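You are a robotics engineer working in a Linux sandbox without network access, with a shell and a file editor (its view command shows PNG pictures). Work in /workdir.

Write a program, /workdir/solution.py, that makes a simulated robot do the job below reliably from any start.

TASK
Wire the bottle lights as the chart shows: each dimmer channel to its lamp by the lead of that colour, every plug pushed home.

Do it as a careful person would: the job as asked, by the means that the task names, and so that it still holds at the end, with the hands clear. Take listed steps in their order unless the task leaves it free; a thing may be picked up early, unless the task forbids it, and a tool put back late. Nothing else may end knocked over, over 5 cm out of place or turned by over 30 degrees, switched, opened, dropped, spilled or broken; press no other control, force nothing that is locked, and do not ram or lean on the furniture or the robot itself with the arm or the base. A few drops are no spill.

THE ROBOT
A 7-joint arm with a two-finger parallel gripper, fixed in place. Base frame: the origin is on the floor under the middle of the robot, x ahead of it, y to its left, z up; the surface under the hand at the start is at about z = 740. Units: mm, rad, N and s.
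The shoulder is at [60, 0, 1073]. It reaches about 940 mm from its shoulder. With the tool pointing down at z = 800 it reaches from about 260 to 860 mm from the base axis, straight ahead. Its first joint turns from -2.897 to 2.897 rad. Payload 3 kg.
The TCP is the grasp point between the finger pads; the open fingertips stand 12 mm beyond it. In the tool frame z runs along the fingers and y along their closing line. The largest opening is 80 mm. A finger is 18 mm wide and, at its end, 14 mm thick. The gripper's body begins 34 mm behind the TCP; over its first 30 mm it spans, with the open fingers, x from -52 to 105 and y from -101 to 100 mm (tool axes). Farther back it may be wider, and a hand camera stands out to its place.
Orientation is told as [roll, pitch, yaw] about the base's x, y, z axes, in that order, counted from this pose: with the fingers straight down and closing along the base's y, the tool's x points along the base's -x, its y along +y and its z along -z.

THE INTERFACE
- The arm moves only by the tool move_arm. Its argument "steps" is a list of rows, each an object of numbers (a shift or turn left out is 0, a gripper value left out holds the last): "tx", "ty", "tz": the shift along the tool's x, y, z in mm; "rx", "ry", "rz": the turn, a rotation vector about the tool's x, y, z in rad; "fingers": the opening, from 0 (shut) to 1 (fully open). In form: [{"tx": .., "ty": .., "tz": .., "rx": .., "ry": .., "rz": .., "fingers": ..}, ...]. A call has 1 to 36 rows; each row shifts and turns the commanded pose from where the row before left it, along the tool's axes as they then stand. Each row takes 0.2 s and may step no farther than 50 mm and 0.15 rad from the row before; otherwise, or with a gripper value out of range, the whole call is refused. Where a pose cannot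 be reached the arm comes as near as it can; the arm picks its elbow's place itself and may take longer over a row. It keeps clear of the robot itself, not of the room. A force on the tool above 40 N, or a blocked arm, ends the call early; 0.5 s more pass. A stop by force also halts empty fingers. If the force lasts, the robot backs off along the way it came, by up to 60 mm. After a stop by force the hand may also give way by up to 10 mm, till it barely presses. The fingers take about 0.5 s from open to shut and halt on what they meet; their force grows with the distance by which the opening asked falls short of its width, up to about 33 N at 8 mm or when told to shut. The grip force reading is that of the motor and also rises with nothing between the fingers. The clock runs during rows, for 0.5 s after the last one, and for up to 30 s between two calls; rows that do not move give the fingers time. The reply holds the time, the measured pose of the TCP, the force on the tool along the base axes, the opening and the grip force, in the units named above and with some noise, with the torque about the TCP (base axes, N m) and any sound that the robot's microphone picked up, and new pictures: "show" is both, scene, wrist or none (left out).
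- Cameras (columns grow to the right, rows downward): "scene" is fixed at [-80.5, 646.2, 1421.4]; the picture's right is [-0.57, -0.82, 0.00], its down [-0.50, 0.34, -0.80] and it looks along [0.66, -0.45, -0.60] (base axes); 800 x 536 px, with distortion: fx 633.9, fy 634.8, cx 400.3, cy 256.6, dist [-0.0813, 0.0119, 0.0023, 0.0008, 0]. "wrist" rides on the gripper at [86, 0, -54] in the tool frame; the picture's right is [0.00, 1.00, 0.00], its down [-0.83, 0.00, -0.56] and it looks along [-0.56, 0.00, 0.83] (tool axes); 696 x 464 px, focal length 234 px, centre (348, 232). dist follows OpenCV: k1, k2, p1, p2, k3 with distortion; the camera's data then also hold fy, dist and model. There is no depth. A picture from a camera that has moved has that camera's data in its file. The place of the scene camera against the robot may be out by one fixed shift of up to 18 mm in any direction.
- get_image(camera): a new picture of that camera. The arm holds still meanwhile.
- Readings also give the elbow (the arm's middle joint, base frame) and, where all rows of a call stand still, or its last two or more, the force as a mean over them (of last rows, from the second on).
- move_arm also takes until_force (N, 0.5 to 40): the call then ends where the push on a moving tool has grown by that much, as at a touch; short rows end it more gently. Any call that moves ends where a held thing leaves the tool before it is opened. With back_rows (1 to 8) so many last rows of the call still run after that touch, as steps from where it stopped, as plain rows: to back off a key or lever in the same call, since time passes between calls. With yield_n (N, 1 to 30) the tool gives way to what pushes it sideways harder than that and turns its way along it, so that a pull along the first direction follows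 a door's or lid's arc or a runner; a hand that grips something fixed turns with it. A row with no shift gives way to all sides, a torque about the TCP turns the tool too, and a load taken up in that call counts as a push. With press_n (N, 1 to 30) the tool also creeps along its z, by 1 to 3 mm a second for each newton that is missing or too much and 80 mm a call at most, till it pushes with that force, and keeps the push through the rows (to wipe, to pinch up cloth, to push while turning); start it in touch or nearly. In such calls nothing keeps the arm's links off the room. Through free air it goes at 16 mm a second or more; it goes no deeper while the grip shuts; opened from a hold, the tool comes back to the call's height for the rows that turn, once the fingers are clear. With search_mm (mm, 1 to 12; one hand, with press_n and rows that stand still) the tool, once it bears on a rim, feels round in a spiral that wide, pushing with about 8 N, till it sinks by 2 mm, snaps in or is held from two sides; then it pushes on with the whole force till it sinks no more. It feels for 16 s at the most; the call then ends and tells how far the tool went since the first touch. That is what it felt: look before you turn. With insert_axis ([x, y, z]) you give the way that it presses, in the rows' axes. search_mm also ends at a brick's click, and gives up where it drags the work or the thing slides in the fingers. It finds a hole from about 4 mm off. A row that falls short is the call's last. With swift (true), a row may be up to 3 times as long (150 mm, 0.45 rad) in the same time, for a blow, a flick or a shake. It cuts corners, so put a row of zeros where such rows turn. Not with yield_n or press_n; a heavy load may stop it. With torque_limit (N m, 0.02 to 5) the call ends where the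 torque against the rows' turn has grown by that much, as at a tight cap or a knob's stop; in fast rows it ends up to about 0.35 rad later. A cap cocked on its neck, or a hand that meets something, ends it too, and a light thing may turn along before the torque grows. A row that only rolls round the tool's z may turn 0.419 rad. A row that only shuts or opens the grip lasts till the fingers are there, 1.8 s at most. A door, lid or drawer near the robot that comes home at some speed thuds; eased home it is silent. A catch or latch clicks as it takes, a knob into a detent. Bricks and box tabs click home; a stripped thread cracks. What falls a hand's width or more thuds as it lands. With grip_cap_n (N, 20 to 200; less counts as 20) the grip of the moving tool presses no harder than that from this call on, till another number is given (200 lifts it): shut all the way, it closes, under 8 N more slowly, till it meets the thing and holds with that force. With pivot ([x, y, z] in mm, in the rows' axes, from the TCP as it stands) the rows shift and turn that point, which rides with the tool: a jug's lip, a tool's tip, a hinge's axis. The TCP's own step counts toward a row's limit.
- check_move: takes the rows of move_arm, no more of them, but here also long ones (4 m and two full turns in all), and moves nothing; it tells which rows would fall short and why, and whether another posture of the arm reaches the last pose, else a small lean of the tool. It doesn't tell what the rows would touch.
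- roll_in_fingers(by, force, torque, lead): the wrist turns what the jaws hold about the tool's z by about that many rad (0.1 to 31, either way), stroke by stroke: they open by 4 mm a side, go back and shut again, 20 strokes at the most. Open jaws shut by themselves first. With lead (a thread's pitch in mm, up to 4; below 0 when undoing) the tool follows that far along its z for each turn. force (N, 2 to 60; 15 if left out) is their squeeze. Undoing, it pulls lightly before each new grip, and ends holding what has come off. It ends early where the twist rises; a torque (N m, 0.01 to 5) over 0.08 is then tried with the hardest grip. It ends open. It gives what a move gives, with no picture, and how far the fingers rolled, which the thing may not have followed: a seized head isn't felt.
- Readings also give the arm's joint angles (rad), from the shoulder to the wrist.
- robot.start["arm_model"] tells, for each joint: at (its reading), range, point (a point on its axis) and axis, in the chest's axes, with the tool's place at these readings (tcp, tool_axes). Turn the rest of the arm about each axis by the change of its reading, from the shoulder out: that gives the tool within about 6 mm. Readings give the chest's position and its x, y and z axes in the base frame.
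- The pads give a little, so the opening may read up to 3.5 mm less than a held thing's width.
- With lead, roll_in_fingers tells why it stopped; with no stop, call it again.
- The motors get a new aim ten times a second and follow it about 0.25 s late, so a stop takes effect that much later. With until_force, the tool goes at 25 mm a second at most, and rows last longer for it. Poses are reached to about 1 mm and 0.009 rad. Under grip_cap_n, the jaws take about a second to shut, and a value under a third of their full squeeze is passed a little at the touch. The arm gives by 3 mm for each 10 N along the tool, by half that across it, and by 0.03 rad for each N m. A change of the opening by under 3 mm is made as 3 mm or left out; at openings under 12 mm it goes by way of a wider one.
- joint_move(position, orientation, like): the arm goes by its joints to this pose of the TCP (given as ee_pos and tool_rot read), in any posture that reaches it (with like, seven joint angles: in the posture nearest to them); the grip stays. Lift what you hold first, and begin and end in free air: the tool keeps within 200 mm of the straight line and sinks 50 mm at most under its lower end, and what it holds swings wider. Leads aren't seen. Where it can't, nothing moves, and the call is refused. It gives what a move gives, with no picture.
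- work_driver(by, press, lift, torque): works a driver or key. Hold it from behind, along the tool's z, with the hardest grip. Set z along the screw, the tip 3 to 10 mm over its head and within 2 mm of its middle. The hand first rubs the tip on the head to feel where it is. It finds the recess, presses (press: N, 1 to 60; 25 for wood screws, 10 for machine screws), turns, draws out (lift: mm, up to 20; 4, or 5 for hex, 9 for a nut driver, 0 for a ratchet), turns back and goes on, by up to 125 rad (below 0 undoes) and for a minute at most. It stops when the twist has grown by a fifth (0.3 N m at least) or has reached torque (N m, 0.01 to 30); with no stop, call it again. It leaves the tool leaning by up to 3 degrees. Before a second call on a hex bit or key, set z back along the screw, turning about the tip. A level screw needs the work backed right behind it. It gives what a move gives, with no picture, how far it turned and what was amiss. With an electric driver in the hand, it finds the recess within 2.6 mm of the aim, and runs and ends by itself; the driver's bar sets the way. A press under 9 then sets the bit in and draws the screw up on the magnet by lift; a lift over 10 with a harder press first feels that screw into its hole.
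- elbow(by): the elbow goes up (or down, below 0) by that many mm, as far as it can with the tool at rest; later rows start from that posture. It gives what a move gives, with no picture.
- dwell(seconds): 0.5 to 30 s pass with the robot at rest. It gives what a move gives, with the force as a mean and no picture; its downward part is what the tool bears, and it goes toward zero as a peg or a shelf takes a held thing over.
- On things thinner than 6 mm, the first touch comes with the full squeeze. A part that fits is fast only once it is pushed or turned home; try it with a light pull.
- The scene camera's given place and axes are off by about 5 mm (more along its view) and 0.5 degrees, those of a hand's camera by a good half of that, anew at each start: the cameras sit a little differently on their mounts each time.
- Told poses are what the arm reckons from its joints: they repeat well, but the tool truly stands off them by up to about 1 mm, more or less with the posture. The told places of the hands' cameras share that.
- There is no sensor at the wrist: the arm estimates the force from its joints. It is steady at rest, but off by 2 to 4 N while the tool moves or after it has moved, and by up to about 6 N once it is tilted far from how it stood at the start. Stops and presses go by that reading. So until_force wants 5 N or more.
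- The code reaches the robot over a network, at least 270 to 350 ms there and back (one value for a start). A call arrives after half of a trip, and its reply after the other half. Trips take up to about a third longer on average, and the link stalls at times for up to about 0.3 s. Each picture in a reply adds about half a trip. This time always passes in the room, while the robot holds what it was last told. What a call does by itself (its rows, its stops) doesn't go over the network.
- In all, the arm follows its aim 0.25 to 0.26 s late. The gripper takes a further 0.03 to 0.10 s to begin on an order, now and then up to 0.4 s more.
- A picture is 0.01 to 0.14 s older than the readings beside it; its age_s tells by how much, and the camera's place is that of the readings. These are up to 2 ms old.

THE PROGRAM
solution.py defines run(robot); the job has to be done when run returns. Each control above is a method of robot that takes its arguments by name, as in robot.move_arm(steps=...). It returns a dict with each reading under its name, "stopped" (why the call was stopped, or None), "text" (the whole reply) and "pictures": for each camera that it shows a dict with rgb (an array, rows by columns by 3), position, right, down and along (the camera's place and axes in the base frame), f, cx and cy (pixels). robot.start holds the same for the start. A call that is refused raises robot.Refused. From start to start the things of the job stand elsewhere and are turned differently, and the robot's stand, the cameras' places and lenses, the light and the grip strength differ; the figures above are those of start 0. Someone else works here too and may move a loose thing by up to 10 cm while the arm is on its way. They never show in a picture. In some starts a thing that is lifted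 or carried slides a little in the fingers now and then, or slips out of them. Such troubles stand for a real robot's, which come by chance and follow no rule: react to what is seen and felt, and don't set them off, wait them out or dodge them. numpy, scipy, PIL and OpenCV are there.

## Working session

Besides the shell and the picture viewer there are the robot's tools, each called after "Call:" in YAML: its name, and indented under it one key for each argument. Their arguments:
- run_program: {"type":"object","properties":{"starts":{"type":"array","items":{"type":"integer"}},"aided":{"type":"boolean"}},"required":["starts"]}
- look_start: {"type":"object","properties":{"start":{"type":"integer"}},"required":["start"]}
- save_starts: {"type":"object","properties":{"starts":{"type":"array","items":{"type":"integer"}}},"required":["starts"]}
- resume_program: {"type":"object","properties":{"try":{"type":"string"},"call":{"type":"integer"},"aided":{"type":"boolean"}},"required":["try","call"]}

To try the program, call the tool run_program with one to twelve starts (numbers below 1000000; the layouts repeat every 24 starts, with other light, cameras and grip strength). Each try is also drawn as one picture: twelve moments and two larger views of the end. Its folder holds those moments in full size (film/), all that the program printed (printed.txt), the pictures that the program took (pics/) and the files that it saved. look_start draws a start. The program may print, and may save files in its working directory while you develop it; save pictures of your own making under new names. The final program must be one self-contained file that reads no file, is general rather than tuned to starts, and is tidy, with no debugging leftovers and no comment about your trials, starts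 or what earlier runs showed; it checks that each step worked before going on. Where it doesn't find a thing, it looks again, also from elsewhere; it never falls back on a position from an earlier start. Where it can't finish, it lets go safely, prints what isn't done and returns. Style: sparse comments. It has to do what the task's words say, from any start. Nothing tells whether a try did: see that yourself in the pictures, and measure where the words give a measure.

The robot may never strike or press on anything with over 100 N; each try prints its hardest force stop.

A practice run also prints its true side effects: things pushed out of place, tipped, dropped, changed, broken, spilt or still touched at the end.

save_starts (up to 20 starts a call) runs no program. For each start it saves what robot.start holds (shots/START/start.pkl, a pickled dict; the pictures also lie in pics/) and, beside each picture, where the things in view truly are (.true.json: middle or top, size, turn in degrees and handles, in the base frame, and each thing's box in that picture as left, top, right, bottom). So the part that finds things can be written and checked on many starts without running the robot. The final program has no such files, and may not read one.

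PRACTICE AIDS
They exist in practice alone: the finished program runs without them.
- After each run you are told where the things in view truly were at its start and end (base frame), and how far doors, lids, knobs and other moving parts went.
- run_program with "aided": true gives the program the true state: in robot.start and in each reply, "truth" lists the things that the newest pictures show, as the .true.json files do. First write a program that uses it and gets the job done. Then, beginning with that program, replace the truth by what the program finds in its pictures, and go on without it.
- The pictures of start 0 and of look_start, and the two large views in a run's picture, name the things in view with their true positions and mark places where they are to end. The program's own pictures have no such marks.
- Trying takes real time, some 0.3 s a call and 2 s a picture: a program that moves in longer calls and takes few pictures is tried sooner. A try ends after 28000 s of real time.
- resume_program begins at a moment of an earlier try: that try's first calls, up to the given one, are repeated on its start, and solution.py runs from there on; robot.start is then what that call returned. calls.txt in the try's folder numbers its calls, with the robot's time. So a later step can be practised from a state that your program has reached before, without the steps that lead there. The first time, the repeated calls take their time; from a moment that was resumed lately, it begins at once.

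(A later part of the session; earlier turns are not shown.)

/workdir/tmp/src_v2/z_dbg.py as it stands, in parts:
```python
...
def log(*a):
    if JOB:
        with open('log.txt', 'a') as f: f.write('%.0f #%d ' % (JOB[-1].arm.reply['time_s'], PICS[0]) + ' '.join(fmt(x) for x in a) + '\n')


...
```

Call:
run_program:
  starts: [36,37,38,39,40,41,42,43,44,45,46,47]

```text
start 36: the program ran to its end; ended at 1554 s after 719 calls; force stops 0; side effects: none; picture: runs/012_start36/film.png
truly, at the start (base frame, mm): red lead middle [625.0, 40.0, 743.0]; red plug middle [710.0, 112.0, 747.0], turned -66.0 degrees; red plug middle [736.0, 53.0, 747.0], turned -71.0 degrees; yellow lead middle [435.0, 309.0, 743.0]; yellow plug middle [516.0, 385.0, 747.0], turned -64.0 degrees; yellow plug middle [545.0, 326.0, 747.0], turned -64.0 degrees; blue lead middle [549.0, 246.0, 743.0]; blue plug middle [625.0, 328.0, 747.0], turned -60.0 degrees; blue plug middle [658.0, 271.0, 747.0], turned -60.0 degrees; white lead middle [700.0, -14.0, 743.0]; white plug middle [801.0, 32.0, 747.0], turned -84.0 degrees; white plug middle [809.0, -34.0, 747.0], turned -83.0 degrees; green lead middle [392.0, 471.0, 743.0]; green plug middle [487.0, 530.0, 747.0], turned -75.0 degrees; green plug middle [503.0, 466.0, 747.0], turned -75.0 degrees; orange lead middle [611.0, 138.0, 743.0]
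truly, at the end (base frame, mm): red lead middle [547.0, 405.0, 767.0]; red plug middle [666.0, 347.0, 776.0], turned -62.0 degrees; red plug middle [593.0, 517.0, 776.0], turned 110.0 degrees; yellow lead middle [343.0, 375.0, 741.0]; yellow plug middle [413.0, 462.0, 750.0], turned -53.0 degrees; yellow plug middle [467.0, 366.0, 748.0], turned -85.0 degrees; blue lead middle [679.0, 143.0, 755.0]; blue plug middle [703.0, 284.0, 776.0], turned -59.0 degrees; blue plug middle [805.0, 108.0, 776.0], turned -61.0 degrees; white lead middle [590.0, 311.0, 760.0]; white plug middle [618.0, 447.0, 776.0], turned -70.0 degrees; white plug middle [721.0, 253.0, 776.0], turned -61.0 degrees; green lead middle [752.0, 70.0, 769.0]; green plug middle [879.0, -20.0, 776.0], turned -61.0 degrees; green plug middle [739.0, 221.0, 776.0], turned 121.0 degrees; orange lead middle [714.0, 92.0, 767.0]
Not done: the yellow lead is not plugged into 2; the yellow lead is not plugged into VODKA
{'red': 1, 'yellow': 9, 'blue': 0, 'white': 0, 'green': 0, 'orange': 0}

start 37: the program ran to its end; ended at 996 s after 461 calls; force stops 0; side effects: none; picture: runs/012_start37/film.png
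truly, at the start (base frame, mm): red lead middle [581.0, -11.0, 743.0]; red plug middle [629.0, 90.0, 747.0], turned -43.0 degrees; red plug middle [677.0, 45.0, 747.0], turned -43.0 degrees; yellow lead middle [365.0, 349.0, 743.0]; yellow plug middle [460.0, 406.0, 747.0], turned -77.0 degrees; yellow plug middle [477.0, 345.0, 747.0], turned -75.0 degrees; blue lead middle [464.0, 262.0, 743.0]; blue plug middle [551.0, 331.0, 747.0], turned -69.0 degrees; blue plug middle [575.0, 270.0, 747.0], turned -69.0 degrees; white lead middle [694.0, -109.0, 743.0]; white plug middle [751.0, -13.0, 747.0], turned -48.0 degrees; white plug middle [795.0, -62.0, 747.0], turned -48.0 degrees; green lead middle [332.0, 436.0, 743.0]; green plug middle [390.0, 537.0, 747.0], turned -44.0 degrees; green plug middle [430.0, 481.0, 747.0], turned -45.0 degrees; orange lead middle [537.0, 115.0, 743.0]
truly, at the end (base frame, mm): red lead middle [490.0, 382.0, 770.0]; red plug middle [617.0, 347.0, 776.0], turned -61.0 degrees; red plug middle [532.0, 494.0, 776.0], turned 121.0 degrees; yellow lead middle [502.0, 401.0, 757.0]; yellow plug middle [495.0, 558.0, 776.0], turned -59.0 degrees; yellow plug middle [634.0, 316.0, 776.0], turned -63.0 degrees; blue lead middle [629.0, 143.0, 757.0]; blue plug middle [653.0, 284.0, 776.0], turned -59.0 degrees; blue plug middle [755.0, 108.0, 776.0], turned -60.0 degrees; white lead middle [541.0, 303.0, 768.0]; white plug middle [670.0, 253.0, 776.0], turned -61.0 degrees; white plug middle [569.0, 430.0, 777.0], turned 121.0 degrees; green lead middle [694.0, 65.0, 770.0]; green plug middle [689.0, 222.0, 776.0], turned -60.0 degrees; green plug middle [829.0, -20.0, 776.0], turned -61.0 degrees; orange lead middle [664.0, 93.0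, 766.0]
All twelve plugs are home.
{'red': 0, 'yellow': 1, 'blue': 0, 'white': 0, 'green': 0, 'orange': 0}

start 38: the program ran to its end; ended at 1072 s after 484 calls; force stops 0; side effects: none; picture: runs/012_start38/film.png
truly, at the start (base frame, mm): red lead middle [565.0, -84.0, 743.0]; red plug middle [603.0, 20.0, 748.0], turned -37.0 degrees; red plug middle [658.0, -19.0, 747.0], turned -38.0 degrees; yellow lead middle [386.0, 289.0, 743.0]; yellow plug middle [461.0, 371.0, 747.0], turned -59.0 degrees; yellow plug middle [495.0, 314.0, 747.0], turned -59.0 degrees; blue lead middle [457.0, 172.0, 743.0]; blue plug middle [551.0, 232.0, 747.0], turned -75.0 degrees; blue plug middle [568.0, 168.0, 747.0], turned -75.0 degrees; white lead middle [682.0, -217.0, 743.0]; white plug middle [708.0, -108.0, 747.0], turned -30.0 degrees; white plug middle [765.0, -141.0, 747.0], turned -30.0 degrees; green lead middle [360.0, 425.0, 743.0]; green plug middle [423.0, 517.0, 747.0], turned -51.0 degrees; green plug middle [464.0, 466.0, 747.0], turned -51.0 degrees; orange lead middle [617.0, 0.0, 743.0]
truly, at the end (base frame, mm): red lead middle [489.0, 336.0, 769.0]; red plug middle [617.0, 297.0, 776.0], turned -61.0 degrees; red plug middle [532.0, 444.0, 776.0], turned 120.0 degrees; yellow lead middle [513.0, 359.0, 763.0]; yellow plug middle [635.0, 266.0, 776.0], turned -62.0 degrees; yellow plug middle [495.0, 507.0, 776.0], turned 121.0 degrees; blue lead middle [624.0, 100.0, 756.0]; blue plug middle [653.0, 234.0, 776.0], turned -58.0 degrees; blue plug middle [755.0, 58.0, 776.0], turned -61.0 degrees; white lead middle [543.0, 253.0, 768.0]; white plug middle [671.0, 203.0, 776.0], turned -61.0 degrees; white plug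 middle [569.0, 379.0, 776.0], turned 121.0 degrees; green lead middle [703.0, 21.0, 763.0]; green plug middle [829.0, -70.0, 776.0], turned -62.0 degrees; green plug middle [689.0, 171.0, 776.0], turned 122.0 degrees; orange lead middle [703.0, 53.0, 784.0]
All twelve plugs are home.
{'red': 0, 'yellow': 1, 'blue': 0, 'white': 0, 'green': 0, 'orange': 0}

start 39: the program ran to its end; ended at 1393 s after 644 calls; force stops 0; side effects: none; picture: runs/012_start39/film.png
truly, at the start (base frame, mm): red lead middle [501.0, 380.0, 744.0]; red plug middle [577.0, 471.0, 747.0], turned -53.0 degrees; red plug middle [597.0, 414.0, 747.0], turned -47.0 degrees; yellow lead middle [166.0, 462.0, 744.0]; yellow plug middle [184.0, 568.0, 747.0], turned -30.0 degrees; yellow plug middle [246.0, 544.0, 747.0], turned -30.0 degrees; blue lead middle [298.0, 467.0, 743.0]; blue plug middle [308.0, 578.0, 747.0], turned -23.0 degrees; blue plug middle [368.0, 552.0, 747.0], turned -23.0 degrees; white lead middle [730.0, 330.0, 743.0]; white plug middle [683.0, 431.0, 747.0], turned 8.0 degrees; white plug middle [749.0, 440.0, 747.0], turned 8.0 degrees; green lead middle [87.0, 399.0, 741.0]; green plug middle [57.0, 507.0, 747.0], turned -2.0 degrees; green plug middle [127.0, 502.0, 748.0], turned 0.0 degrees; orange lead middle [434.0, 377.0, 744.0]
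truly, at the end (base frame, mm): red lead middle [223.0, 538.0, 758.0]; red plug middle [169.0, 655.0, 776.0], turned -15.0 degrees; red plug middle [333.0, 611.0, 776.0], turned -16.0 degrees; yellow lead middle [214.0, 568.0, 757.0]; yellow plug middle [97.0, 674.0, 776.0], turned -14.0 degrees; yellow plug middle [367.0, 602.0, 776.0], turned -17.0 degrees; blue lead middle [476.0, 477.0, 755.0]; blue plug middle [403.0, 592.0, 776.0], turned -14.0 degrees; blue plug middle [599.0, 539.0, 776.0], turned -16.0 degrees; white lead middle [309.0, 526.0, 766.0]; white plug middle [437.0, 583.0, 776.0], turned -15.0 degrees; white plug middle [240.0, 636.0, 776.0], turned 165.0 degrees; green lead middle [590.0, 488.0, 765.0]; green plug middle [741.0, 501.0, 776.0], turned -18.0 degrees; green plug middle [472.0, 573.0, 776.0], turned -14.0 degrees; orange lead middle [564.0, 448.0, 758.0]
All twelve plugs are home.
{'red': 0, 'yellow': 0, 'blue': 1, 'white': 5, 'green': 1, 'orange': 1}

start 40: the program ran to its end; ended at 1082 s after 473 calls; force stops 0; side effects: none; picture: runs/012_start40/film.png
truly, at the start (base frame, mm): red lead middle [645.0, 32.0, 743.0]; red plug middle [710.0, 123.0, 747.0], turned -53.0 degrees; red plug middle [750.0, 71.0, 747.0], turned -53.0 degrees; yellow lead middle [490.0, 349.0, 743.0]; yellow plug middle [500.0, 460.0, 747.0], turned -22.0 degrees; yellow plug middle [561.0, 435.0, 747.0], turned -22.0 degrees; blue lead middle [528.0, 265.0, 743.0]; blue plug middle [576.0, 366.0, 747.0], turned -43.0 degrees; blue plug middle [624.0, 321.0, 747.0], turned -43.0 degrees; white lead middle [736.0, -68.0, 743.0]; white plug middle [819.0, 6.0, 747.0], turned -65.0 degrees; white plug middle [846.0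, -54.0, 747.0], turned -65.0 degrees; green lead middle [327.0, 457.0, 741.0]; green plug middle [419.0, 520.0, 747.0], turned -73.0 degrees; green plug middle [438.0, 457.0, 747.0], turned -73.0 degrees; orange lead middle [596.0, 160.0, 743.0]
truly, at the end (base frame, mm): red lead middle [543.0, 432.0, 771.0]; red plug middle [667.0, 397.0, 776.0], turned -62.0 degrees; red plug middle [582.0, 544.0, 776.0], turned 121.0 degrees; yellow lead middle [554.0, 450.0, 756.0]; yellow plug middle [545.0, 607.0, 776.0], turned -58.0 degrees; yellow plug middle [685.0, 366.0, 776.0], turned -61.0 degrees; blue lead middle [679.0, 193.0, 756.0]; blue plug middle [703.0, 334.0, 776.0], turned -59.0 degrees; blue plug middle [805.0, 158.0, 776.0], turned -61.0 degrees; white lead middle [590.0, 344.0, 759.0]; white plug middle [721.0, 303.0, 776.0], turned -60.0 degrees; green lead middle [752.0, 121.0, 769.0]; green plug middle [879.0, 30.0, 776.0], turned -62.0 degrees; green plug middle [739.0, 272.0, 776.0], turned 122.0 degrees; orange lead middle [714.0, 142.0, 767.0]; orange plug middle [842.0, 94.0, 776.0], turned -61.0 degrees
All twelve plugs are home.
{'red': 1, 'yellow': 0, 'blue': 0, 'white': 0, 'green': 0, 'orange': 0}

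start 41: the program ran to its end; ended at 3145 s after 1351 calls; force stops 0; side effects: none; picture: runs/012_start41/film.png
truly, at the start (base frame, mm): red lead middle [516.0, 320.0, 743.0]; red plug middle [498.0, 430.0, 747.0], turned -8.0 degrees; red plug middle [563.0, 421.0, 747.0], turned -8.0 degrees; yellow lead middle [170.0, 369.0, 743.0]; yellow plug middle [142.0, 477.0, 747.0], turned -2.0 degrees; yellow plug middle [207.0, 474.0, 747.0], turned -2.0 degrees; blue lead middle [286.0, 424.0, 743.0]; blue plug middle [259.0, 532.0, 747.0], turned -3.0 degrees; blue plug middle [325.0, 528.0, 747.0], turned -3.0 degrees; white lead middle [660.0, 211.0, 741.0]; white plug middle [595.0, 301.0, 747.0], turned 18.0 degrees; white plug middle [657.0, 322.0, 747.0], turned 18.0 degrees; green lead middle [123.0, 477.0, 743.0]; green plug middle [118.0, 561.0, 747.0], turned 15.0 degrees; green plug middle [182.0, 577.0, 747.0], turned 15.0 degrees; orange lead middle [375.0, 372.0, 743.0]
truly, at the end (base frame, mm): red lead middle [145.0, 404.0, 758.0]; red plug middle [156.0, 522.0, 775.0], turned 22.0 degrees; red plug middle [221.0, 459.0, 748.0], turned -23.0 degrees; yellow lead middle [209.0, 458.0, 764.0]; yellow plug middle [87.0, 496.0, 775.0], turned 22.0 degrees; yellow plug middle [326.0, 578.0, 775.0], turned -15.0 degrees; blue lead middle [449.0, 460.0, 756.0]; blue plug middle [362.0, 571.0, 776.0], turned -13.0 degrees; blue plug middle [575.0, 525.0, 776.0], turned -13.0 degrees; white lead middle [275.0, 389.0, 762.0]; white plug middle [368.0, 396.0, 748.0], turned 130.0 degrees; white plug middle [202.0, 475.0, 748.0], turned 170.0 degrees; green lead middle [-61.0, 430.0, 744.0]; green plug middle [-34.0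, 514.0, 748.0], turned 13.0 degrees; orange lead middle [477.0, 314.0, 750.0]; orange plug middle [579.0, 314.0, 748.0], turned -122.0 degrees
Not done: the red lead is not plugged into 1; the red lead is not plugged into SCHNAPPS; the white lead is not plugged into 4; the white lead is not plugged into BELLINI; the green lead is not plugged into 5; the green lead is not plugged into GIN; the orange lead is not plugged into 6; the orange lead is not plugged into RUM
{'red': 10, 'yellow': 1, 'blue': 0, 'white': 9, 'green': 10, 'orange': 9}

start 42: the program ran to its end; ended at 2264 s after 1166 calls; force stops 1, the hardest at 40 N; side effects: bl yellow lead a on the floor; bl yellow lead b on the floor; picture: runs/012_start42/film.png
truly, at the start (base frame, mm): red lead middle [475.0, 341.0, 743.0]; red plug middle [485.0, 446.0, 748.0], turned -24.0 degrees; red plug middle [544.0, 433.0, 747.0], turned -23.0 degrees; yellow lead middle [201.0, 473.0, 744.0]; yellow plug middle [144.0, 572.0, 747.0], turned 15.0 degrees; yellow plug middle [205.0, 580.0, 747.0], turned 13.0 degrees; blue lead middle [279.0, 493.0, 745.0]; blue plug middle [279.0, 603.0, 747.0], turned -17.0 degrees; blue plug middle [342.0, 586.0, 747.0], turned -18.0 degrees; white lead middle [674.0, 395.0, 743.0]; white plug middle [637.0, 500.0, 747.0], turned 2.0 degrees; white plug middle [703.0, 502.0, 747.0], turned 2.0 degrees; green lead middle [26.0, 451.0, 742.0]; green plug middle [19.0, 562.0, 747.0], turned -13.0 degrees; green plug middle [82.0, 547.0, 747.0], turned -13.0 degrees; orange lead middle [420.0, 413.0, 743.0]
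truly, at the end (base frame, mm): red lead middle [107.0, 401.0, 731.0]; red plug middle [47.0, 512.0, 750.0], turned -2.0 degrees; red plug middle [178.0, 479.0, 748.0], turned -8.0 degrees; yellow lead middle [35.0, 407.0, 7.0]; blue lead middle [441.0, 523.0, 757.0]; blue plug middle [376.0, 650.0, 775.0], turned -12.0 degrees; blue plug middle [564.0, 575.0, 776.0], turned -16.0 degrees; white lead middle [297.0, 452.0, 757.0]; white plug middle [183.0, 540.0, 748.0], turned 90.0 degrees; white plug middle [439.0, 450.0, 748.0], turned -45.0 degrees; green lead middle [27.0, 451.0, 742.0]; green plug middle [18.0, 562.0, 748.0], turned -13.0 degrees; green plug middle [85.0, 546.0, 748.0], turned -12.0 degrees; orange lead middle [444.0, 324.0, 737.0]; orange plug middle [329.0, 407.0, 748.0], turned 40.0 degrees; orange plug middle [559.0, 408.0, 750.0], turned -52.0 degrees
Not done: the red lead is not plugged into 1; the red lead is not plugged into SCHNAPPS; the yellow lead is not plugged into 2; the yellow lead is not plugged into VODKA; the white lead is not plugged into 4; the white lead is not plugged into BELLINI; the green lead is not plugged into 5; the green lead is not plugged into GIN; the orange lead is not plugged into 6; the orange lead is not plugged into RUM
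{'red': 3, 'yellow': 3, 'blue': 1, 'white': 3, 'green': 1, 'orange': 3}

start 43: the program ran to its end; ended at 1018 s after 470 calls; force stops 0; side effects: none; picture: runs/012_start43/film.png
truly, at the start (base frame, mm): red lead middle [463.0, 303.0, 743.0]; red plug middle [505.0, 407.0, 747.0], turned -39.0 degrees; red plug middle [556.0, 365.0, 747.0], turned -39.0 degrees; yellow lead middle [126.0, 410.0, 744.0]; yellow plug middle [182.0, 507.0, 747.0], turned -45.0 degrees; yellow plug middle [225.0, 461.0, 747.0], turned -47.0 degrees; blue lead middle [288.0, 433.0, 744.0]; blue plug middle [249.0, 542.0, 747.0], turned -10.0 degrees; blue plug middle [314.0, 531.0, 747.0], turned -9.0 degrees; white lead middle [639.0, 321.0, 743.0]; white plug middle [664.0, 430.0, 747.0], turned -30.0 degrees; white plug middle [721.0, 396.0, 747.0], turned -30.0 degrees; green lead middle [65.0, 450.0, 744.0]; green plug middle [39.0, 557.0, 747.0], turned 1.0 degrees; green plug middle [89.0, 556.0, 747.0], turned 2.0 degrees; orange lead middle [307.0, 392.0, 743.0]
truly, at the end (base frame, mm): red lead middle [191.0, 503.0, 756.0]; red plug middle [133.0, 619.0, 776.0], turned -15.0 degrees; red plug middle [297.0, 575.0, 776.0], turned -16.0 degrees; yellow lead middle [179.0, 533.0, 756.0]; yellow plug middle [62.0, 638.0, 776.0], turned -13.0 degrees; yellow plug middle [332.0, 566.0, 776.0], turned -17.0 degrees; blue lead middle [428.0, 458.0, 764.0]; blue plug middle [564.0, 504.0, 776.0], turned -16.0 degrees; blue plug middle [367.0, 557.0, 776.0], turned 166.0 degrees; white lead middle [281.0, 482.0, 761.0]; white plug middle [205.0, 600.0, 776.0], turned -15.0 degrees; white plug middle [402.0, 547.0, 776.0], turned -15.0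 degrees; green lead middle [551.0, 434.0, 770.0]; green plug middle [707.0, 466.0, 776.0], turned -17.0 degrees; green plug middle [437.0, 538.0, 776.0], turned -13.0 degrees; orange lead middle [522.0, 425.0, 766.0]
All twelve plugs are home.
{'red': 0, 'yellow': 0, 'blue': 0, 'white': 0, 'green': 0, 'orange': 1}

start 44: the program ran to its end; ended at 1057 s after 493 calls; force stops 0; side effects: none; picture: runs/012_start44/film.png
truly, at the start (base frame, mm): red lead middle [411.0, 333.0, 743.0]; red plug middle [447.0, 438.0, 747.0], turned -36.0 degrees; red plug middle [500.0, 399.0, 747.0], turned -36.0 degrees; yellow lead middle [118.0, 414.0, 743.0]; yellow plug middle [119.0, 526.0, 747.0], turned -18.0 degrees; yellow plug middle [182.0, 506.0, 747.0], turned -18.0 degrees; blue lead middle [213.0, 456.0, 743.0]; blue plug middle [218.0, 569.0, 747.0], turned -24.0 degrees; blue plug middle [279.0, 542.0, 747.0], turned -24.0 degrees; white lead middle [559.0, 326.0, 743.0]; white plug middle [607.0, 427.0, 747.0], turned -43.0 degrees; white plug middle [655.0, 382.0, 747.0], turned -43.0 degrees; green lead middle [44.0, 486.0, 743.0]; green plug middle [18.0, 595.0, 747.0], turned -4.0 degrees; green plug middle [84.0, 590.0, 747.0], turned -4.0 degrees; orange lead middle [316.0, 414.0, 743.0]
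truly, at the end (base frame, mm): red lead middle [155.0, 538.0, 757.0]; red plug middle [98.0, 655.0, 776.0], turned -15.0 degrees; red plug middle [262.0, 611.0, 776.0], turned -15.0 degrees; yellow lead middle [143.0, 567.0, 757.0]; yellow plug middle [27.0, 672.0, 776.0], turned -13.0 degrees; yellow plug middle [297.0, 601.0, 776.0], turned -16.0 degrees; blue lead middle [409.0, 473.0, 765.0]; blue plug middle [332.0, 592.0, 776.0], turned -14.0 degrees; blue plug middle [528.0, 539.0, 776.0], turned -17.0 degrees; white lead middle [245.0, 519.0, 759.0]; white plug middle [170.0, 635.0, 776.0], turned -14.0 degrees; white plug middle [366.0, 583.0, 776.0], turned -15.0 degrees; green lead middle [521.0, 476.0, 774.0]; green plug middle [672.0, 501.0, 776.0], turned -16.0 degrees; green plug middle [402.0, 573.0, 776.0], turned -14.0 degrees; orange lead middle [482.0, 459.0, 765.0]
All twelve plugs are home.
{'red': 2, 'yellow': 0, 'blue': 0, 'white': 0, 'green': 0, 'orange': 1}

start 45: the program ran to its end; ended at 1171 s after 508 calls; force stops 0; side effects: none; picture: runs/012_start45/film.png
truly, at the start (base frame, mm): red lead middle [530.0, 338.0, 745.0]; red plug middle [465.0, 423.0, 747.0], turned 19.0 degrees; red plug middle [522.0, 452.0, 747.0], turned 16.0 degrees; yellow lead middle [105.0, 417.0, 745.0]; yellow plug middle [83.0, 512.0, 748.0], turned -153.0 degrees; yellow plug middle [135.0, 518.0, 747.0], turned 153.0 degrees; blue lead middle [255.0, 461.0, 743.0]; blue plug middle [235.0, 571.0, 747.0], turned -5.0 degrees; blue plug middle [299.0, 562.0, 747.0], turned -8.0 degrees; white lead middle [547.0, 301.0, 745.0]; white plug middle [578.0, 408.0, 748.0], turned -31.0 degrees; white plug middle [630.0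, 375.0, 747.0], turned -36.0 degrees; green lead middle [22.0, 475.0, 743.0]; green plug middle [4.0, 585.0, 747.0], turned -8.0 degrees; green plug middle [70.0, 576.0, 747.0], turned -8.0 degrees; orange lead middle [394.0, 393.0, 743.0]
truly, at the end (base frame, mm): red lead middle [146.0, 549.0, 770.0]; red plug middle [98.0, 655.0, 776.0], turned -15.0 degrees; red plug middle [262.0, 611.0, 776.0], turned 165.0 degrees; yellow lead middle [147.0, 574.0, 764.0]; yellow plug middle [27.0, 673.0, 776.0], turned 167.0 degrees; yellow plug middle [296.0, 601.0, 776.0], turned 164.0 degrees; blue lead middle [405.0, 476.0, 755.0]; blue plug middle [332.0, 592.0, 775.0], turned -14.0 degrees; blue plug middle [528.0, 539.0, 776.0], turned -17.0 degrees; white lead middle [245.0, 519.0, 757.0]; white plug middle [170.0, 635.0, 776.0], turned -14.0 degrees; white plug middle [366.0, 582.0, 776.0], turned -16.0 degrees; green lead middle [517.0, 466.0, 763.0]; green plug middle [402.0, 573.0, 776.0], turned -14.0 degrees; green plug middle [671.0, 501.0, 776.0], turned -16.0 degrees; orange lead middle [493.0, 448.0, 754.0]
All twelve plugs are home.
{'red': 5, 'yellow': 0, 'blue': 0, 'white': 0, 'green': 0, 'orange': 1}

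start 46: the program ran to its end; ended at 1424 s after 717 calls; force stops 0; side effects: none; picture: runs/012_start46/film.png
truly, at the start (base frame, mm): red lead middle [565.0, 9.0, 744.0]; red plug middle [654.0, 76.0, 747.0], turned -70.0 degrees; red plug middle [676.0, 15.0, 747.0], turned -71.0 degrees; yellow lead middle [393.0, 334.0, 743.0]; yellow plug middle [477.0, 407.0, 747.0], turned -66.0 degrees; yellow plug middle [504.0, 347.0, 747.0], turned -66.0 degrees; blue lead middle [499.0, 246.0, 743.0]; blue plug middle [575.0, 328.0, 747.0], turned -60.0 degrees; blue plug middle [608.0, 271.0, 747.0], turned -60.0 degrees; white lead middle [632.0, -2.0, 743.0]; white plug middle [720.0, 67.0, 747.0], turned -69.0 degrees; white plug middle [744.0, 6.0, 747.0], turned -69.0 degrees; green lead middle [367.0, 473.0, 743.0]; green plug middle [427.0, 567.0, 747.0], turned -50.0 degrees; green plug middle [469.0, 516.0, 747.0], turned -50.0 degrees; orange lead middle [492.0, 156.0, 743.0]
truly, at the end (base frame, mm): red lead middle [491.0, 383.0, 769.0]; red plug middle [617.0, 347.0, 776.0], turned -61.0 degrees; red plug middle [532.0, 493.0, 776.0], turned 121.0 degrees; yellow lead middle [502.0, 402.0, 757.0]; yellow plug middle [495.0, 557.0, 776.0], turned -59.0 degrees; yellow plug middle [635.0, 316.0, 776.0], turned -62.0 degrees; blue lead middle [671.0, 174.0, 766.0]; blue plug middle [653.0, 284.0, 776.0], turned -60.0 degrees; blue plug middle [775.0, 130.0, 776.0], turned -64.0 degrees; white lead middle [545.0, 290.0, 767.0]; white plug middle [671.0, 253.0, 775.0], turned -60.0 degrees; white plug middle [569.0, 429.0, 776.0], turned 120.0 degrees; green lead middle [696.0, 78.0, 764.0]; green plug middle [829.0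, -8.0, 776.0], turned -70.0 degrees; green plug middle [689.0, 222.0, 777.0], turned 121.0 degrees; orange lead middle [669.0, 77.0, 756.0]
All twelve plugs are home.
{'red': 0, 'yellow': 1, 'blue': 2, 'white': 0, 'green': 0, 'orange': 0}

start 47: the program ran to its end; ended at 1039 s after 467 calls; force stops 0; side effects: none; picture: runs/012_start47/film.png
truly, at the start (base frame, mm): red lead middle [576.0, 72.0, 743.0]; red plug middle [666.0, 138.0, 747.0], turned -71.0 degrees; red plug middle [688.0, 75.0, 747.0], turned -71.0 degrees; yellow lead middle [393.0, 392.0, 743.0]; yellow plug middle [479.0, 462.0, 747.0], turned -68.0 degrees; yellow plug middle [504.0, 400.0, 747.0], turned -68.0 degrees; blue lead middle [452.0, 277.0, 743.0]; blue plug middle [540.0, 347.0, 747.0], turned -69.0 degrees; blue plug middle [563.0, 285.0, 747.0], turned -69.0 degrees; white lead middle [671.0, -10.0, 743.0]; white plug middle [764.0, 52.0, 747.0], turned -74.0 degrees; white plug middle [782.0, -12.0, 747.0], turned -74.0 degrees; green lead middle [353.0, 498.0, 743.0]; green plug middle [429.0, 580.0, 747.0], turned -60.0 degrees; green plug middle [461.0, 523.0, 747.0], turned -60.0 degrees; orange lead middle [556.0, 197.0, 743.0]
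truly, at the end (base frame, mm): red lead middle [491.0, 432.0, 770.0]; red plug middle [617.0, 397.0, 776.0], turned -61.0 degrees; red plug middle [532.0, 544.0, 776.0], turned 120.0 degrees; yellow lead middle [503.0, 451.0, 757.0]; yellow plug middle [495.0, 608.0, 776.0], turned -59.0 degrees; yellow plug middle [635.0, 366.0, 776.0], turned -62.0 degrees; blue lead middle [629.0, 193.0, 755.0]; blue plug middle [653.0, 333.0, 775.0], turned -58.0 degrees; blue plug middle [755.0, 158.0, 776.0], turned -60.0 degrees; white lead middle [540.0, 344.0, 759.0]; white plug middle [569.0, 480.0, 776.0], turned -59.0 degrees; white plug middle [671.0, 303.0, 776.0], turned -60.0 degrees; green lead middle [700.0, 120.0, 770.0]; green plug middle [829.0, 30.0, 776.0], turned -61.0 degrees; green plug middle [689.0, 272.0, 776.0], turned 121.0 degrees; orange lead middle [665.0, 142.0, 767.0]
All twelve plugs are home.
{'red': 0, 'yellow': 1, 'blue': 0, 'white': 0, 'green': 0, 'orange': 0}
```

```bash
cd /workdir; cat > brief.sh <<'EOF'
#!/bin/sh
# brief.sh RUN START [from [to]]
awk -v a=${3:-0} -v b=${4:-99999} '$1>=a && $1<=b' runs/$1_start$2/log.txt | grep -v -E ' (rings|aim|pull|gripped|lay) ' | grep -v -E ' arm .*(\[\]|heard: snap\])$' | sed -E 's/ snap ([A-Z0-9]+) .* (\S+ end \S+).*/ snap \1 \2/; s/; the commanded.*//; s/ hold (\w+ \S+) \[[^]]*\]/ hold \1/' | cut -c1-${W:-200}
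EOF
chmod +x brief.sh; for s in 36 37 38 39 40 41 42 43 44 45 46 47; do echo "== $s: $(grep ' pull ' runs/012_start$s/log.txt | head -7 | awk '{printf "%.0f:%.0f ", $4,$5}')"; grep -h -E "SETBACK|SEEK|CAME|nosnap" runs/012_start$s/log.txt | cut -d' ' -f3- | cut -c1-70 | sort | uniq -c; done
```

```text
== 36: 1:9 4:9 10:3 12:3 15:2 18:2 21:1 
      1 SEEK [VODKA SCHNAPPS BELLINI] [-1.16 -2.58 0.00]
      1 SEEK [VODKA SCHNAPPS BELLINI] [-11.68 -8.70 0.00]
      1 SETBACK yellow no room for the hand
      5 SETBACK yellow the box must not be pushed any farther
      1 SETBACK yellow the lead is caught or has slipped out
      1 SETBACK yellow the plug sits too crooked in the fingers to reach its s
      1 nosnap VODKA -1.5:-1 0.1:-0 1.3:0 3.0:1 3.2:4 3.3:10 3.6:13 5.0:14 6.0
      1 nosnap VODKA -1.6:0 -0.0:2 1.5:0 2.4:2 2.4:9 2.4:12 3.9:15 5.8:14 6.8:
      1 nosnap VODKA -1.6:1 -0.1:-1 1.4:-1 2.7:1 3.3:2 3.3:5 3.3:13 3.3:16 5.1
      1 nosnap VODKA -1.6:1 0.3:0 1.2:1 1.6:6 2.6:6 4.1:4 4.3:11 5.9:11 7.3:11
      1 nosnap VODKA -1.9:0 -0.0:2 1.4:2 3.0:0 3.0:5 3.0:8 3.0:15 3.0:18 5.0:2
      1 nosnap VODKA -2.1:0 -0.6:1 1.5:3 2.1:4 3.5:7 4.0:10 4.7:14 5.3:16 6.4:
== 37: 0:8 3:9 8:1 13:-0 15:1 18:1 21:1 
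== 38: 0:7 3:9 8:1 12:0 15:1 18:2 21:2 
== 39: 0:9 2:12 8:4 12:3 15:2 18:3 21:2 
      2 SETBACK white the plug is not in sight
== 40: 0:9 3:10 9:1 12:1 15:1 18:2 21:4 
== 41: 0:9 3:10 9:1 12:0 15:2 18:1 21:-0 
      1 SEEK [1 2 3 4 5 6] [-32.44 -29.52 0.00]
      1 SEEK [1 2 3 4 5 6] [2.24 7.68 0.00]
      1 SEEK [1 2 3 4 5 6] [2.55 7.58 0.00]
      1 SEEK [1 2 3 4 5 6] [3.71 7.09 0.00]
      1 SEEK [1 2 3 4 5 6] [3.75 7.34 0.00]
      1 SEEK [1 2 3 4 5 6] [5.90 8.32 0.00]
      1 SEEK [1 2 3 4 5 6] [8.23 9.60 0.00]
      1 SEEK [1 2 3 4 5 6] [8.64 9.24 0.00]
      1 SEEK [1 2 3 4 5 6] [9.01 8.88 0.00]
      1 SEEK [SODA RUM GIN] [-0.97 4.37 0.00]
      1 SEEK [SODA RUM GIN] [1.41 5.83 0.00]
      1 SEEK [SODA RUM GIN] [2.96 11.63 0.00]
      1 SEEK [SODA RUM GIN] [3.39 13.58 0.00]
      1 SEEK [VODKA SCHNAPPS BELLINI] [-0.62 -1.90 0.00]
      1 SEEK [VODKA SCHNAPPS BELLINI] [-10.79 -6.90 0.00]
      1 SEEK [VODKA SCHNAPPS BELLINI] [-2.12 -7.72 0.00]
      1 SEEK [VODKA SCHNAPPS BELLINI] [-2.54 -1.24 0.00]
      1 SEEK [VODKA SCHNAPPS BELLINI] [-3.58 2.69 0.00]
     20 SEEK [VODKA SCHNAPPS BELLINI] [0.00 0.00 0.00]
      1 SEEK [VODKA SCHNAPPS BELLINI] [0.67 1.88 0.00]
      1 SEEK [VODKA SCHNAPPS BELLINI] [1.43 -8.12 0.00]
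      1 SEEK [VODKA SCHNAPPS BELLINI] [1.89 -0.65 0.00]
      1 SEEK [VODKA SCHNAPPS BELLINI] [12.64 -60.83 0.00]
      1 SEEK [VODKA SCHNAPPS BELLINI] [2.69 3.58 0.00]
      1 SEEK [VODKA SCHNAPPS BELLINI] [3.58 -2.69 0.00]
      1 SEEK [VODKA SCHNAPPS BELLINI] [5.18 -8.55 0.00]
      1 SEEK [VODKA SCHNAPPS BELLINI] [7.68 -13.60 0.00]
      2 SETBACK green the arm was stopped or fell short
      4 SETBACK green the lead is caught or has slipped out
      8 SETBACK orange the socket is not where it was
      1 SETBACK red no part of the lead can be taken
      1 SETBACK red the fingers met something
      1 SETBACK red the lead is caught or has slipped out
      5 SETBACK red the socket is not where it was
      3 SETBACK white the fingers met something
      2 SETBACK white the lead is caught or has slipped out
      3 SETBACK white the socket is not where it was
      1 nosnap 1 -1.3:0 0.4:1 1.4:1 3.5:2 4.1:2 4.3:10 4.3:13 4.4:20 5.5:20 10
      1 nosnap 1 -1.7:1 0.2:-0 1.4:0 3.2:0 4.0:3 4.1:7 4.7:14 5.4:12 6.8:15 6.
      1 nosnap 4 -1.2:0 0.2:1 1.7:1 3.0:2 3.1:8 3.1:12 3.1:20 3.7:21 6.1:20 10
      1 nosnap 4 -1.3:0 0.5:1 1.8:0 3.5:1 3.8:7 3.8:12 3.9:15 3.9:21 6.0:17 7.
      1 nosnap 4 -2.0:0 0.3:0 1.1:-1 2.8:-1 4.9:-0 5.0:3 5.2:8 5.1:13 5.2:16 6
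      1 nosnap 6 -1.1:-0 -0.2:-0 2.1:0 3.0:0 3.9:3 3.9:10 4.4:12 6.4:12 7.7:12
      1 nosnap 6 -1.5:0 0.3:1 1.9:1 3.1:2 5.2:2 5.5:4 5.5:9 5.6:16 5.6:19 7.7:
      1 nosnap 6 -1.6:-1 0.1:0 2.1:-0 3.2:-0 3.9:3 4.0:7 4.7:11 6.0:11 7.9:10 
      1 nosnap 6 -1.8:0 -0.9:-0 1.2:-1 2.4:-0 4.0:1 4.0:5 4.0:10 4.8:12 6.6:12
      1 nosnap BELLINI -1.5:-0 0.3:0 2.0:0 3.0:0 4.0:4 4.1:9 6.2:5 7.7:7 8.4:9
      1 nosnap RUM -0.8:-1 -0.1:-1 2.1:-1 2.9:-1 4.8:-1 6.4:-1 6.5:3 6.6:8 6.6
      1 nosnap RUM -1.6:0 0.3:0 1.4:1 2.3:1 4.2:1 5.2:1 5.4:6 5.4:9 5.5:14 5.6
      1 nosnap RUM -1.9:1 0.1:1 1.5:2 3.6:2 4.4:2 5.6:4 5.6:7 5.6:12 5.6:15 5.
      1 nosnap SCHNAPPS -1.5:0 0.3:0 1.1:1 3.1:1 4.1:1 4.4:6 4.4:11 4.4:17 4.5
      1 nosnap SCHNAPPS -1.6:0 -0.1:1 1.0:1 2.8:1 4.0:1 4.4:5 4.4:11 4.6:14 4.
== 42: 0:8 3:9 8:2 11:1 14:1 17:1 21:2 
      1 SEEK [1 2 3 4 5 6] [0.04 8.25 0.00]
      1 SEEK [1 2 3 4 5 6] [5.30 10.95 0.00]
      1 SEEK [1 2 3 4 5 6] [6.24 6.41 0.00]
      1 SEEK [1 2 3 4 5 6] [8.36 8.13 0.00]
      1 SEEK [SODA RUM GIN] [-0.90 4.38 0.00]
     32 SETBACK None the arm was stopped or fell short
      1 SETBACK green the fingers met something
      3 SETBACK orange the socket is not where it was
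      1 SETBACK red the plug does not go in
      2 SETBACK red the socket is not where it was
      3 SETBACK white the socket is not where it was
      3 SETBACK yellow the socket is not where it was
      1 nosnap 2 -1.7:1 0.2:0 1.3:1 2.6:1 4.1:1 4.7:5 4.7:8 4.7:14 4.7:19 4.7:
      1 nosnap 4 -1.0:0 0.1:-0 1.9:1 3.9:1 4.7:-0 5.7:5 5.7:11 5.7:15 5.8:18 8
      1 nosnap 4 -1.3:-1 0.3:1 1.5:0 2.9:-0 4.1:1 4.1:8 4.1:11 4.1:19 6.0:16 7
      1 nosnap 4 -1.3:1 -0.1:1 1.4:1 2.5:1 4.8:1 4.9:3 4.9:8 5.0:14 5.0:19 7.4
      1 nosnap SCHNAPPS -0.6:0 0.7:0 2.1:-0 3.3:-0 5.2:-0 6.1:-0 8.4:-0 9.4:0 
      1 nosnap SCHNAPPS -0.8:-1 0.4:-1 2.8:0 3.5:-1 5.4:0 6.3:0 7.8:0 9.5:2 11
      1 nosnap SCHNAPPS -1.3:0 -0.1:-0 1.8:-0 2.9:-1 5.4:-1 5.9:-2 8.2:-2 9.9:
      1 nosnap SCHNAPPS -1.4:-0 0.2:-1 2.4:-2 3.2:-3 5.3:-1 6.0:-2 7.7:-1 9.1:
      1 nosnap SCHNAPPS -1.4:-1 0.2:-1 1.7:-1 3.0:-0 4.4:0 5.2:3 5.3:7 5.3:15 
      1 nosnap SCHNAPPS -1.6:-0 -0.2:-0 2.0:0 2.8:-0 4.7:-1 6.5:-1 8.4:-1 9.4:
== 43: 0:8 3:11 10:3 12:3 16:3 19:3 22:3 
== 44: 0:7 3:12 9:3 12:2 15:3 18:3 22:2 
      1 SETBACK red the fingers met something
== 45: 0:9 3:10 9:1 13:1 15:1 19:1 21:2 
      4 SETBACK red the fingers met something
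== 46: 0:11 3:13 9:2 12:1 15:0 19:1 22:1 
      1 SETBACK blue the plug does not go in
      1 nosnap SODA -1.1:-0 0.4:-1 2.0:-1 3.1:-1 4.7:-0 6.2:-0 7.6:0 9.5:-0 10
      1 nosnap SODA -1.2:-0 0.2:1 1.4:1 3.4:1 5.1:1 6.1:1 7.5:1 9.1:-0 10.9:0 
      1 nosnap SODA -1.7:-0 -0.5:1 1.3:1 3.2:2 3.9:2 6.0:2 7.1:2 9.0:3 10.6:3 
      1 nosnap SODA -1.8:-0 0.0:-0 1.2:-0 2.7:0 3.0:3 3.0:8 3.5:14 5.3:14 6.1:
      1 nosnap SODA -1.9:1 -0.1:1 1.3:0 2.1:-0 3.7:-1 5.4:-0 6.7:0 8.1:1 10.3:
      1 nosnap SODA -2.0:-0 -1.0:0 1.7:-0 2.9:-0 4.1:-1 5.8:-1 7.5:-2 8.5:-1 1
      1 nosnap SODA -2.1:-0 -0.5:-1 1.4:-0 2.2:-0 4.2:0 4.1:4 4.4:10 4.4:15 4.
== 47: 0:10 3:10 9:-0 12:0 16:-1 19:0 22:0 
```

```bash
cd /workdir && W=330 ./brief.sh 012 41 0 900
```

```text
20 #7 row [387.11 567.53 776.00] 1.31 [-0.94 -0.89 7.95] [-3.04 1.18 5.20]
30 #11 survey red:[[-102 -142 748 7 0.95] [-94 -207 748 6 0.93]] yellow:[[-135 151 747 13 0.87] [-150 215 747 13 0.80]] blue:[[-52 51 748 12 0.86] [-66 116 747 12 0.83]] white:[[-202 -268 748 33 0.91] [-166 -323 749 36 0.88]] green:[[-42 202 748 29 0.90] [-75 260 747 30 0.89]] orange:[[-82 -15 748 -5 0.89] [-88 -81 747 -5 0.86]]
30 #11 move orange RUM 15.00 True
38 #14 grasp orange [-81.87 -14.91] 746.76 pitch 1.70 match 0.98 0.99 cost 0.00 gap 28 [0.00 0.28 0.00]
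87 #16 box RUM [0.21 -0.67] -0.01
91 #17 hold orange 0.97 shift [-0.21 0.97 -0.69] pitch -0.74 0.09 gap 13.70
104 #17 snap RUM 7.0:10 end 7.9:12
118 #21 survey red:[[-102 -142 748 7 0.94] [-95 -208 748 6 0.91]] yellow:[[-135 151 747 13 0.87] [-150 215 747 13 0.83]] blue:[[-52 51 748 12 0.86] [-66 116 747 12 0.82]] white:[[-203 -268 748 33 0.88] [-166 -324 748 37 0.85]] green:[[-42 202 747 29 0.89] [-75 260 747 31 0.88]] orange:[[-205 -39 747 100 0.88]] 4
118 #21 unplug orange
136 #21 arm [632.98 475.85 783.50] [633.80 476.10 781.90] [-1.50 1.10 -0.60] 13.70 [heard: pop]
185 #23 box RUM [-7.67 2.12] 0.35
189 #24 hold orange 0.99 shift [0.15 0.55 -0.47] pitch 1.56 -0.11 gap 13.70
208 #24 nosnap RUM -1.9:1 0.1:1 1.5:2 3.6:2 4.4:2 5.6:4 5.6:7 5.6:12 5.6:15 5.6:20 5.6:24 6.2:25 7.5:26 8.3:30 10.4:25 15.0:19
220 #26 box RUM [8.28 -1.75] 0.65
224 #27 hold orange 0.98 shift [0.45 0.28 0.63] pitch 6.63 0.19 gap 13.70
243 #27 nosnap RUM -0.8:-1 -0.1:-1 2.1:-1 2.9:-1 4.8:-1 6.4:-1 6.5:3 6.6:8 6.6:11 7.2:14 7.2:18 8.6:16 10.8:15 10.8:18 13.4:14 18.2:3
262 #31 SETBACK orange the socket is not where it was
289 #36 SEEK [SODA RUM GIN] [2.96 11.63 0.00]
289 #36 survey red:[[-104 -142 746 7 0.79] [-95 -210 746 16 0.74]] yellow:[[-151 215 745 13 0.86] [-137 150 745 13 0.86]] blue:[[-67 115 746 12 0.84] [-54 51 746 12 0.80]] white:[[-203 -268 745 33 0.83] [-168 -324 746 34 0.74]] green:[[-43 202 746 29 0.85] [-76 259 746 30 0.81]] orange:[[-149 -300 745 -38 0.87] [-215 -58 746 92 
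289 #36 move orange 6 0.00 False
304 #39 grasp orange [-215.20 -57.83] 745.25 pitch -0.42 match 0.97 0.99 cost 0.00 gap 28 [0.00 0.24 0.00]
334 #43 box 6 [-0.04 0.84] -1.29
338 #44 hold orange 0.98 shift [-0.03 0.78 0.47] pitch 0.89 -0.02 gap 13.50
356 #44 nosnap 6 -1.5:0 0.3:1 1.9:1 3.1:2 5.2:2 5.5:4 5.5:9 5.6:16 5.6:19 7.7:15 7.7:19 10.3:18 12.3:15 13.2:18 14.5:17
375 #48 SETBACK orange the socket is not where it was
401 #52 SEEK [1 2 3 4 5 6] [2.24 7.68 0.00]
401 #52 survey red:[[-103 -144 746 17 0.92] [-95 -209 746 15 0.89]] yellow:[[-137 151 745 13 0.90] [-151 214 745 13 0.84]] blue:[[-54 51 745 12 0.87] [-67 116 745 12 0.81]] white:[[-204 -267 747 35 0.83] [-168 -322 747 37 0.83]] green:[[-43 202 745 29 0.89] [-76 259 745 30 0.86]] orange:[[-152 -295 745 -44 0.93] [-189 -17 745 60
401 #52 move blue SODA 15.00 True
412 #55 grasp blue [-54.28 51.34] 744.73 pitch -0.77 match 0.97 0.98 cost 0.00 gap 28 [0.00 0.24 0.00]
462 #57 box SODA [4.34 -3.27] 0.47
466 #58 hold blue 0.95 shift [-0.25 0.76 0.45] pitch 1.75 0.03 gap 13.10
478 #58 snap SODA 6.5:11 end 6.9:12
491 #62 survey red:[[-100 -146 747 20 0.92] [-93 -210 747 15 0.91]] yellow:[[-135 151 747 13 0.87] [-150 215 747 13 0.84]] blue:[[-196 39 747 87 0.90]] white:[[-202 -269 748 33 0.86] [-166 -324 748 37 0.84]] green:[[-42 202 747 29 0.91] [-75 260 747 30 0.86]] orange:[[-150 -297 747 -44 0.92] [-186 -17 747 67 0.88]] 4
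491 #62 move blue 3 0.00 False
500 #65 grasp blue [-196.83 38.55] 746.26 pitch -0.42 match 0.98 0.99 cost 0.00 gap 28 [0.00 0.24 0.00]
522 #67 box 3 [2.76 -0.26] 2.49
525 #68 hold blue 0.98 shift [-0.09 0.72 -0.75] pitch -0.18 -0.02 gap 13.90
538 #68 snap 3 8.0:9 end 8.7:13
552 #72 survey red:[[-93 -210 748 15 0.92] [-100 -145 748 20 0.88]] yellow:[[-135 151 746 13 0.88] [-149 215 746 13 0.80]] white:[[-166 -324 749 35 0.86] [-202 -269 748 33 0.84]] green:[[-41 202 747 29 0.91] [-74 260 746 31 0.87]] orange:[[-150 -297 748 -43 0.89] [-188 -14 747 70 0.85]] 4
552 #72 move white 4 15.00 True
560 #75 grasp white [-202.76 -269.24] 747.67 pitch -0.94 match 0.97 0.99 cost 0.40 gap 28 [-0.00 0.23 0.00]
611 #77 box 4 [-5.66 1.12] 2.45
615 #78 hold white 0.99 shift [0.01 0.44 -0.51] pitch 0.69 0.03 gap 13.90
631 #78 snap 4 11.4:10 end 12.3:13
645 #82 survey red:[[-95 -209 746 15 0.90] [-102 -145 746 19 0.87]] yellow:[[-137 151 745 13 0.85] [-151 215 745 13 0.81]] white:[[-195 178 745 99 0.83]] green:[[-43 202 745 29 0.89] [-76 260 745 31 0.84]] orange:[[-152 -296 746 -43 0.94] [-189 -14 745 70 0.85]] 4
645 #82 move white BELLINI 0.00 False
654 #85 grasp white [-195.05 177.94] 746.28 pitch -3.37 match 0.94 0.98 cost 1.00 gap 28 [0.00 0.19 0.00]
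684 #89 box BELLINI [0.17 0.92] -0.38
687 #90 hold white 0.96 shift [0.35 0.60 1.33] pitch 4.40 0.41 gap 13.70
705 #90 nosnap BELLINI -1.5:-0 0.3:0 2.0:0 3.0:0 4.0:4 4.1:9 6.2:5 7.7:7 8.4:9 8.9:13 9.9:15 11.6:16 12.3:17 14.2:15
708 #90 arm [198.00 576.30 840.00] [197.90 572.80 785.10] [-2.10 -9.20 1.30] 13.70 [stopped in row 1: the force on the tool changed by as much as was asked
710 #90 held back [-1.30 -20.90 5.70] 13.70
710 #90 SETBACK white the lead is caught or has slipped out
712 #90 arm [197.90 572.80 840.00] [197.90 572.90 785.10] [-2.30 -5.90 1.90] 13.70 [stopped in row 1: the force on the tool changed by as much as was asked
713 #90 held back [-0.60 -0.10 1.60] 13.70
714 #90 arm [197.90 572.80 840.00] [198.40 573.30 784.60] [0.30 -5.30 0.30] 13.70 [stopped in row 1: the force on the tool changed by as much as was asked
715 #90 held back [2.40 3.90 -1.00] 13.70
716 #90 arm [197.90 572.80 840.00] [198.80 574.00 784.20] [0.50 -5.50 -1.00] 13.70 [stopped in row 1: the force on the tool changed by as much as was asked
718 #90 held back [3.20 2.00 -2.40] 13.70
719 #90 arm [197.90 572.80 840.00] [198.90 574.20 784.20] [-0.20 -5.80 -1.00] 13.70 [stopped in row 1: the force on the tool changed by as much as was asked
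720 #90 held back [3.80 3.50 -2.70] 13.70
722 #90 arm [198.90 574.20 762.00] [198.90 574.20 784.10] [0.10 -4.30 -2.50] 13.70 [stopped in row 1: the force on the tool changed by as much as was asked
738 #95 SEEK [VODKA SCHNAPPS BELLINI] [-2.12 -7.72 0.00]
738 #95 survey red:[[-101 -145 746 21 0.79] [-95 -209 746 15 0.76]] yellow:[[-137 150 745 13 0.83] [-151 214 745 12 0.83]] white:[] green:[[-76 259 746 30 0.85] [-42 202 746 29 0.84]] orange:[[-152 -296 745 -43 0.92] [-190 -14 746 70 0.85]] 5
738 #95 unplug white
758 #95 arm [400.87 536.71 783.50] [401.50 537.20 784.10] [3.80 -0.70 0.90] 13.90 [heard: pop]
780 #95 arm [375.55 436.07 1162.00] [374.40 444.60 1064.80] [-3.90 1.20 -3.90] 13.90 [stopped in row 5: the force on the tool changed by as much as was asked
782 #95 held back [-4.80 2.70 -3.30] 13.90
782 #95 SETBACK white the lead is caught or has slipped out
814 #99 SEEK [VODKA SCHNAPPS BELLINI] [-0.62 -1.90 0.00]
814 #99 survey red:[[-95 -209 746 15 0.85] [-102 -145 746 19 0.84]] yellow:[[-137 151 745 13 0.84] [-151 215 745 13 0.82]] white:[[-181 4 746 -37 0.71]] green:[[-76 259 745 31 0.86] [-43 202 745 29 0.86]] orange:[[-152 -296 745 -43 0.92] [-202 -17 745 72 0.85]] 4
814 #99 tug yellow 1.50 [-185.06 139.56] 13.06 to [-252.68 121.50] [-0.00 0.05 -0.00]
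852 #104 SEEK [VODKA SCHNAPPS BELLINI] [0.00 0.00 0.00]
852 #104 survey red:[[-95 -209 746 15 0.87] [-102 -145 746 19 0.87]] yellow:[[-191 115 745 -3 0.86] [-151 215 745 13 0.83]] white:[[-181 4 746 -37 0.73] [-285 168 747 -84 0.70]] green:[[-43 202 745 29 0.87] [-76 259 744 30 0.84]] orange:[[-152 -296 746 -43 0.93] [-202 -18 746 72 0.85]] 4
852 #104 move yellow 2 15.00 True
864 #107 grasp yellow [-191.18 114.80] 745.61 pitch 0.38 match 0.97 0.98 cost 0.00 gap 28 [-0.00 0.26 0.00]
```

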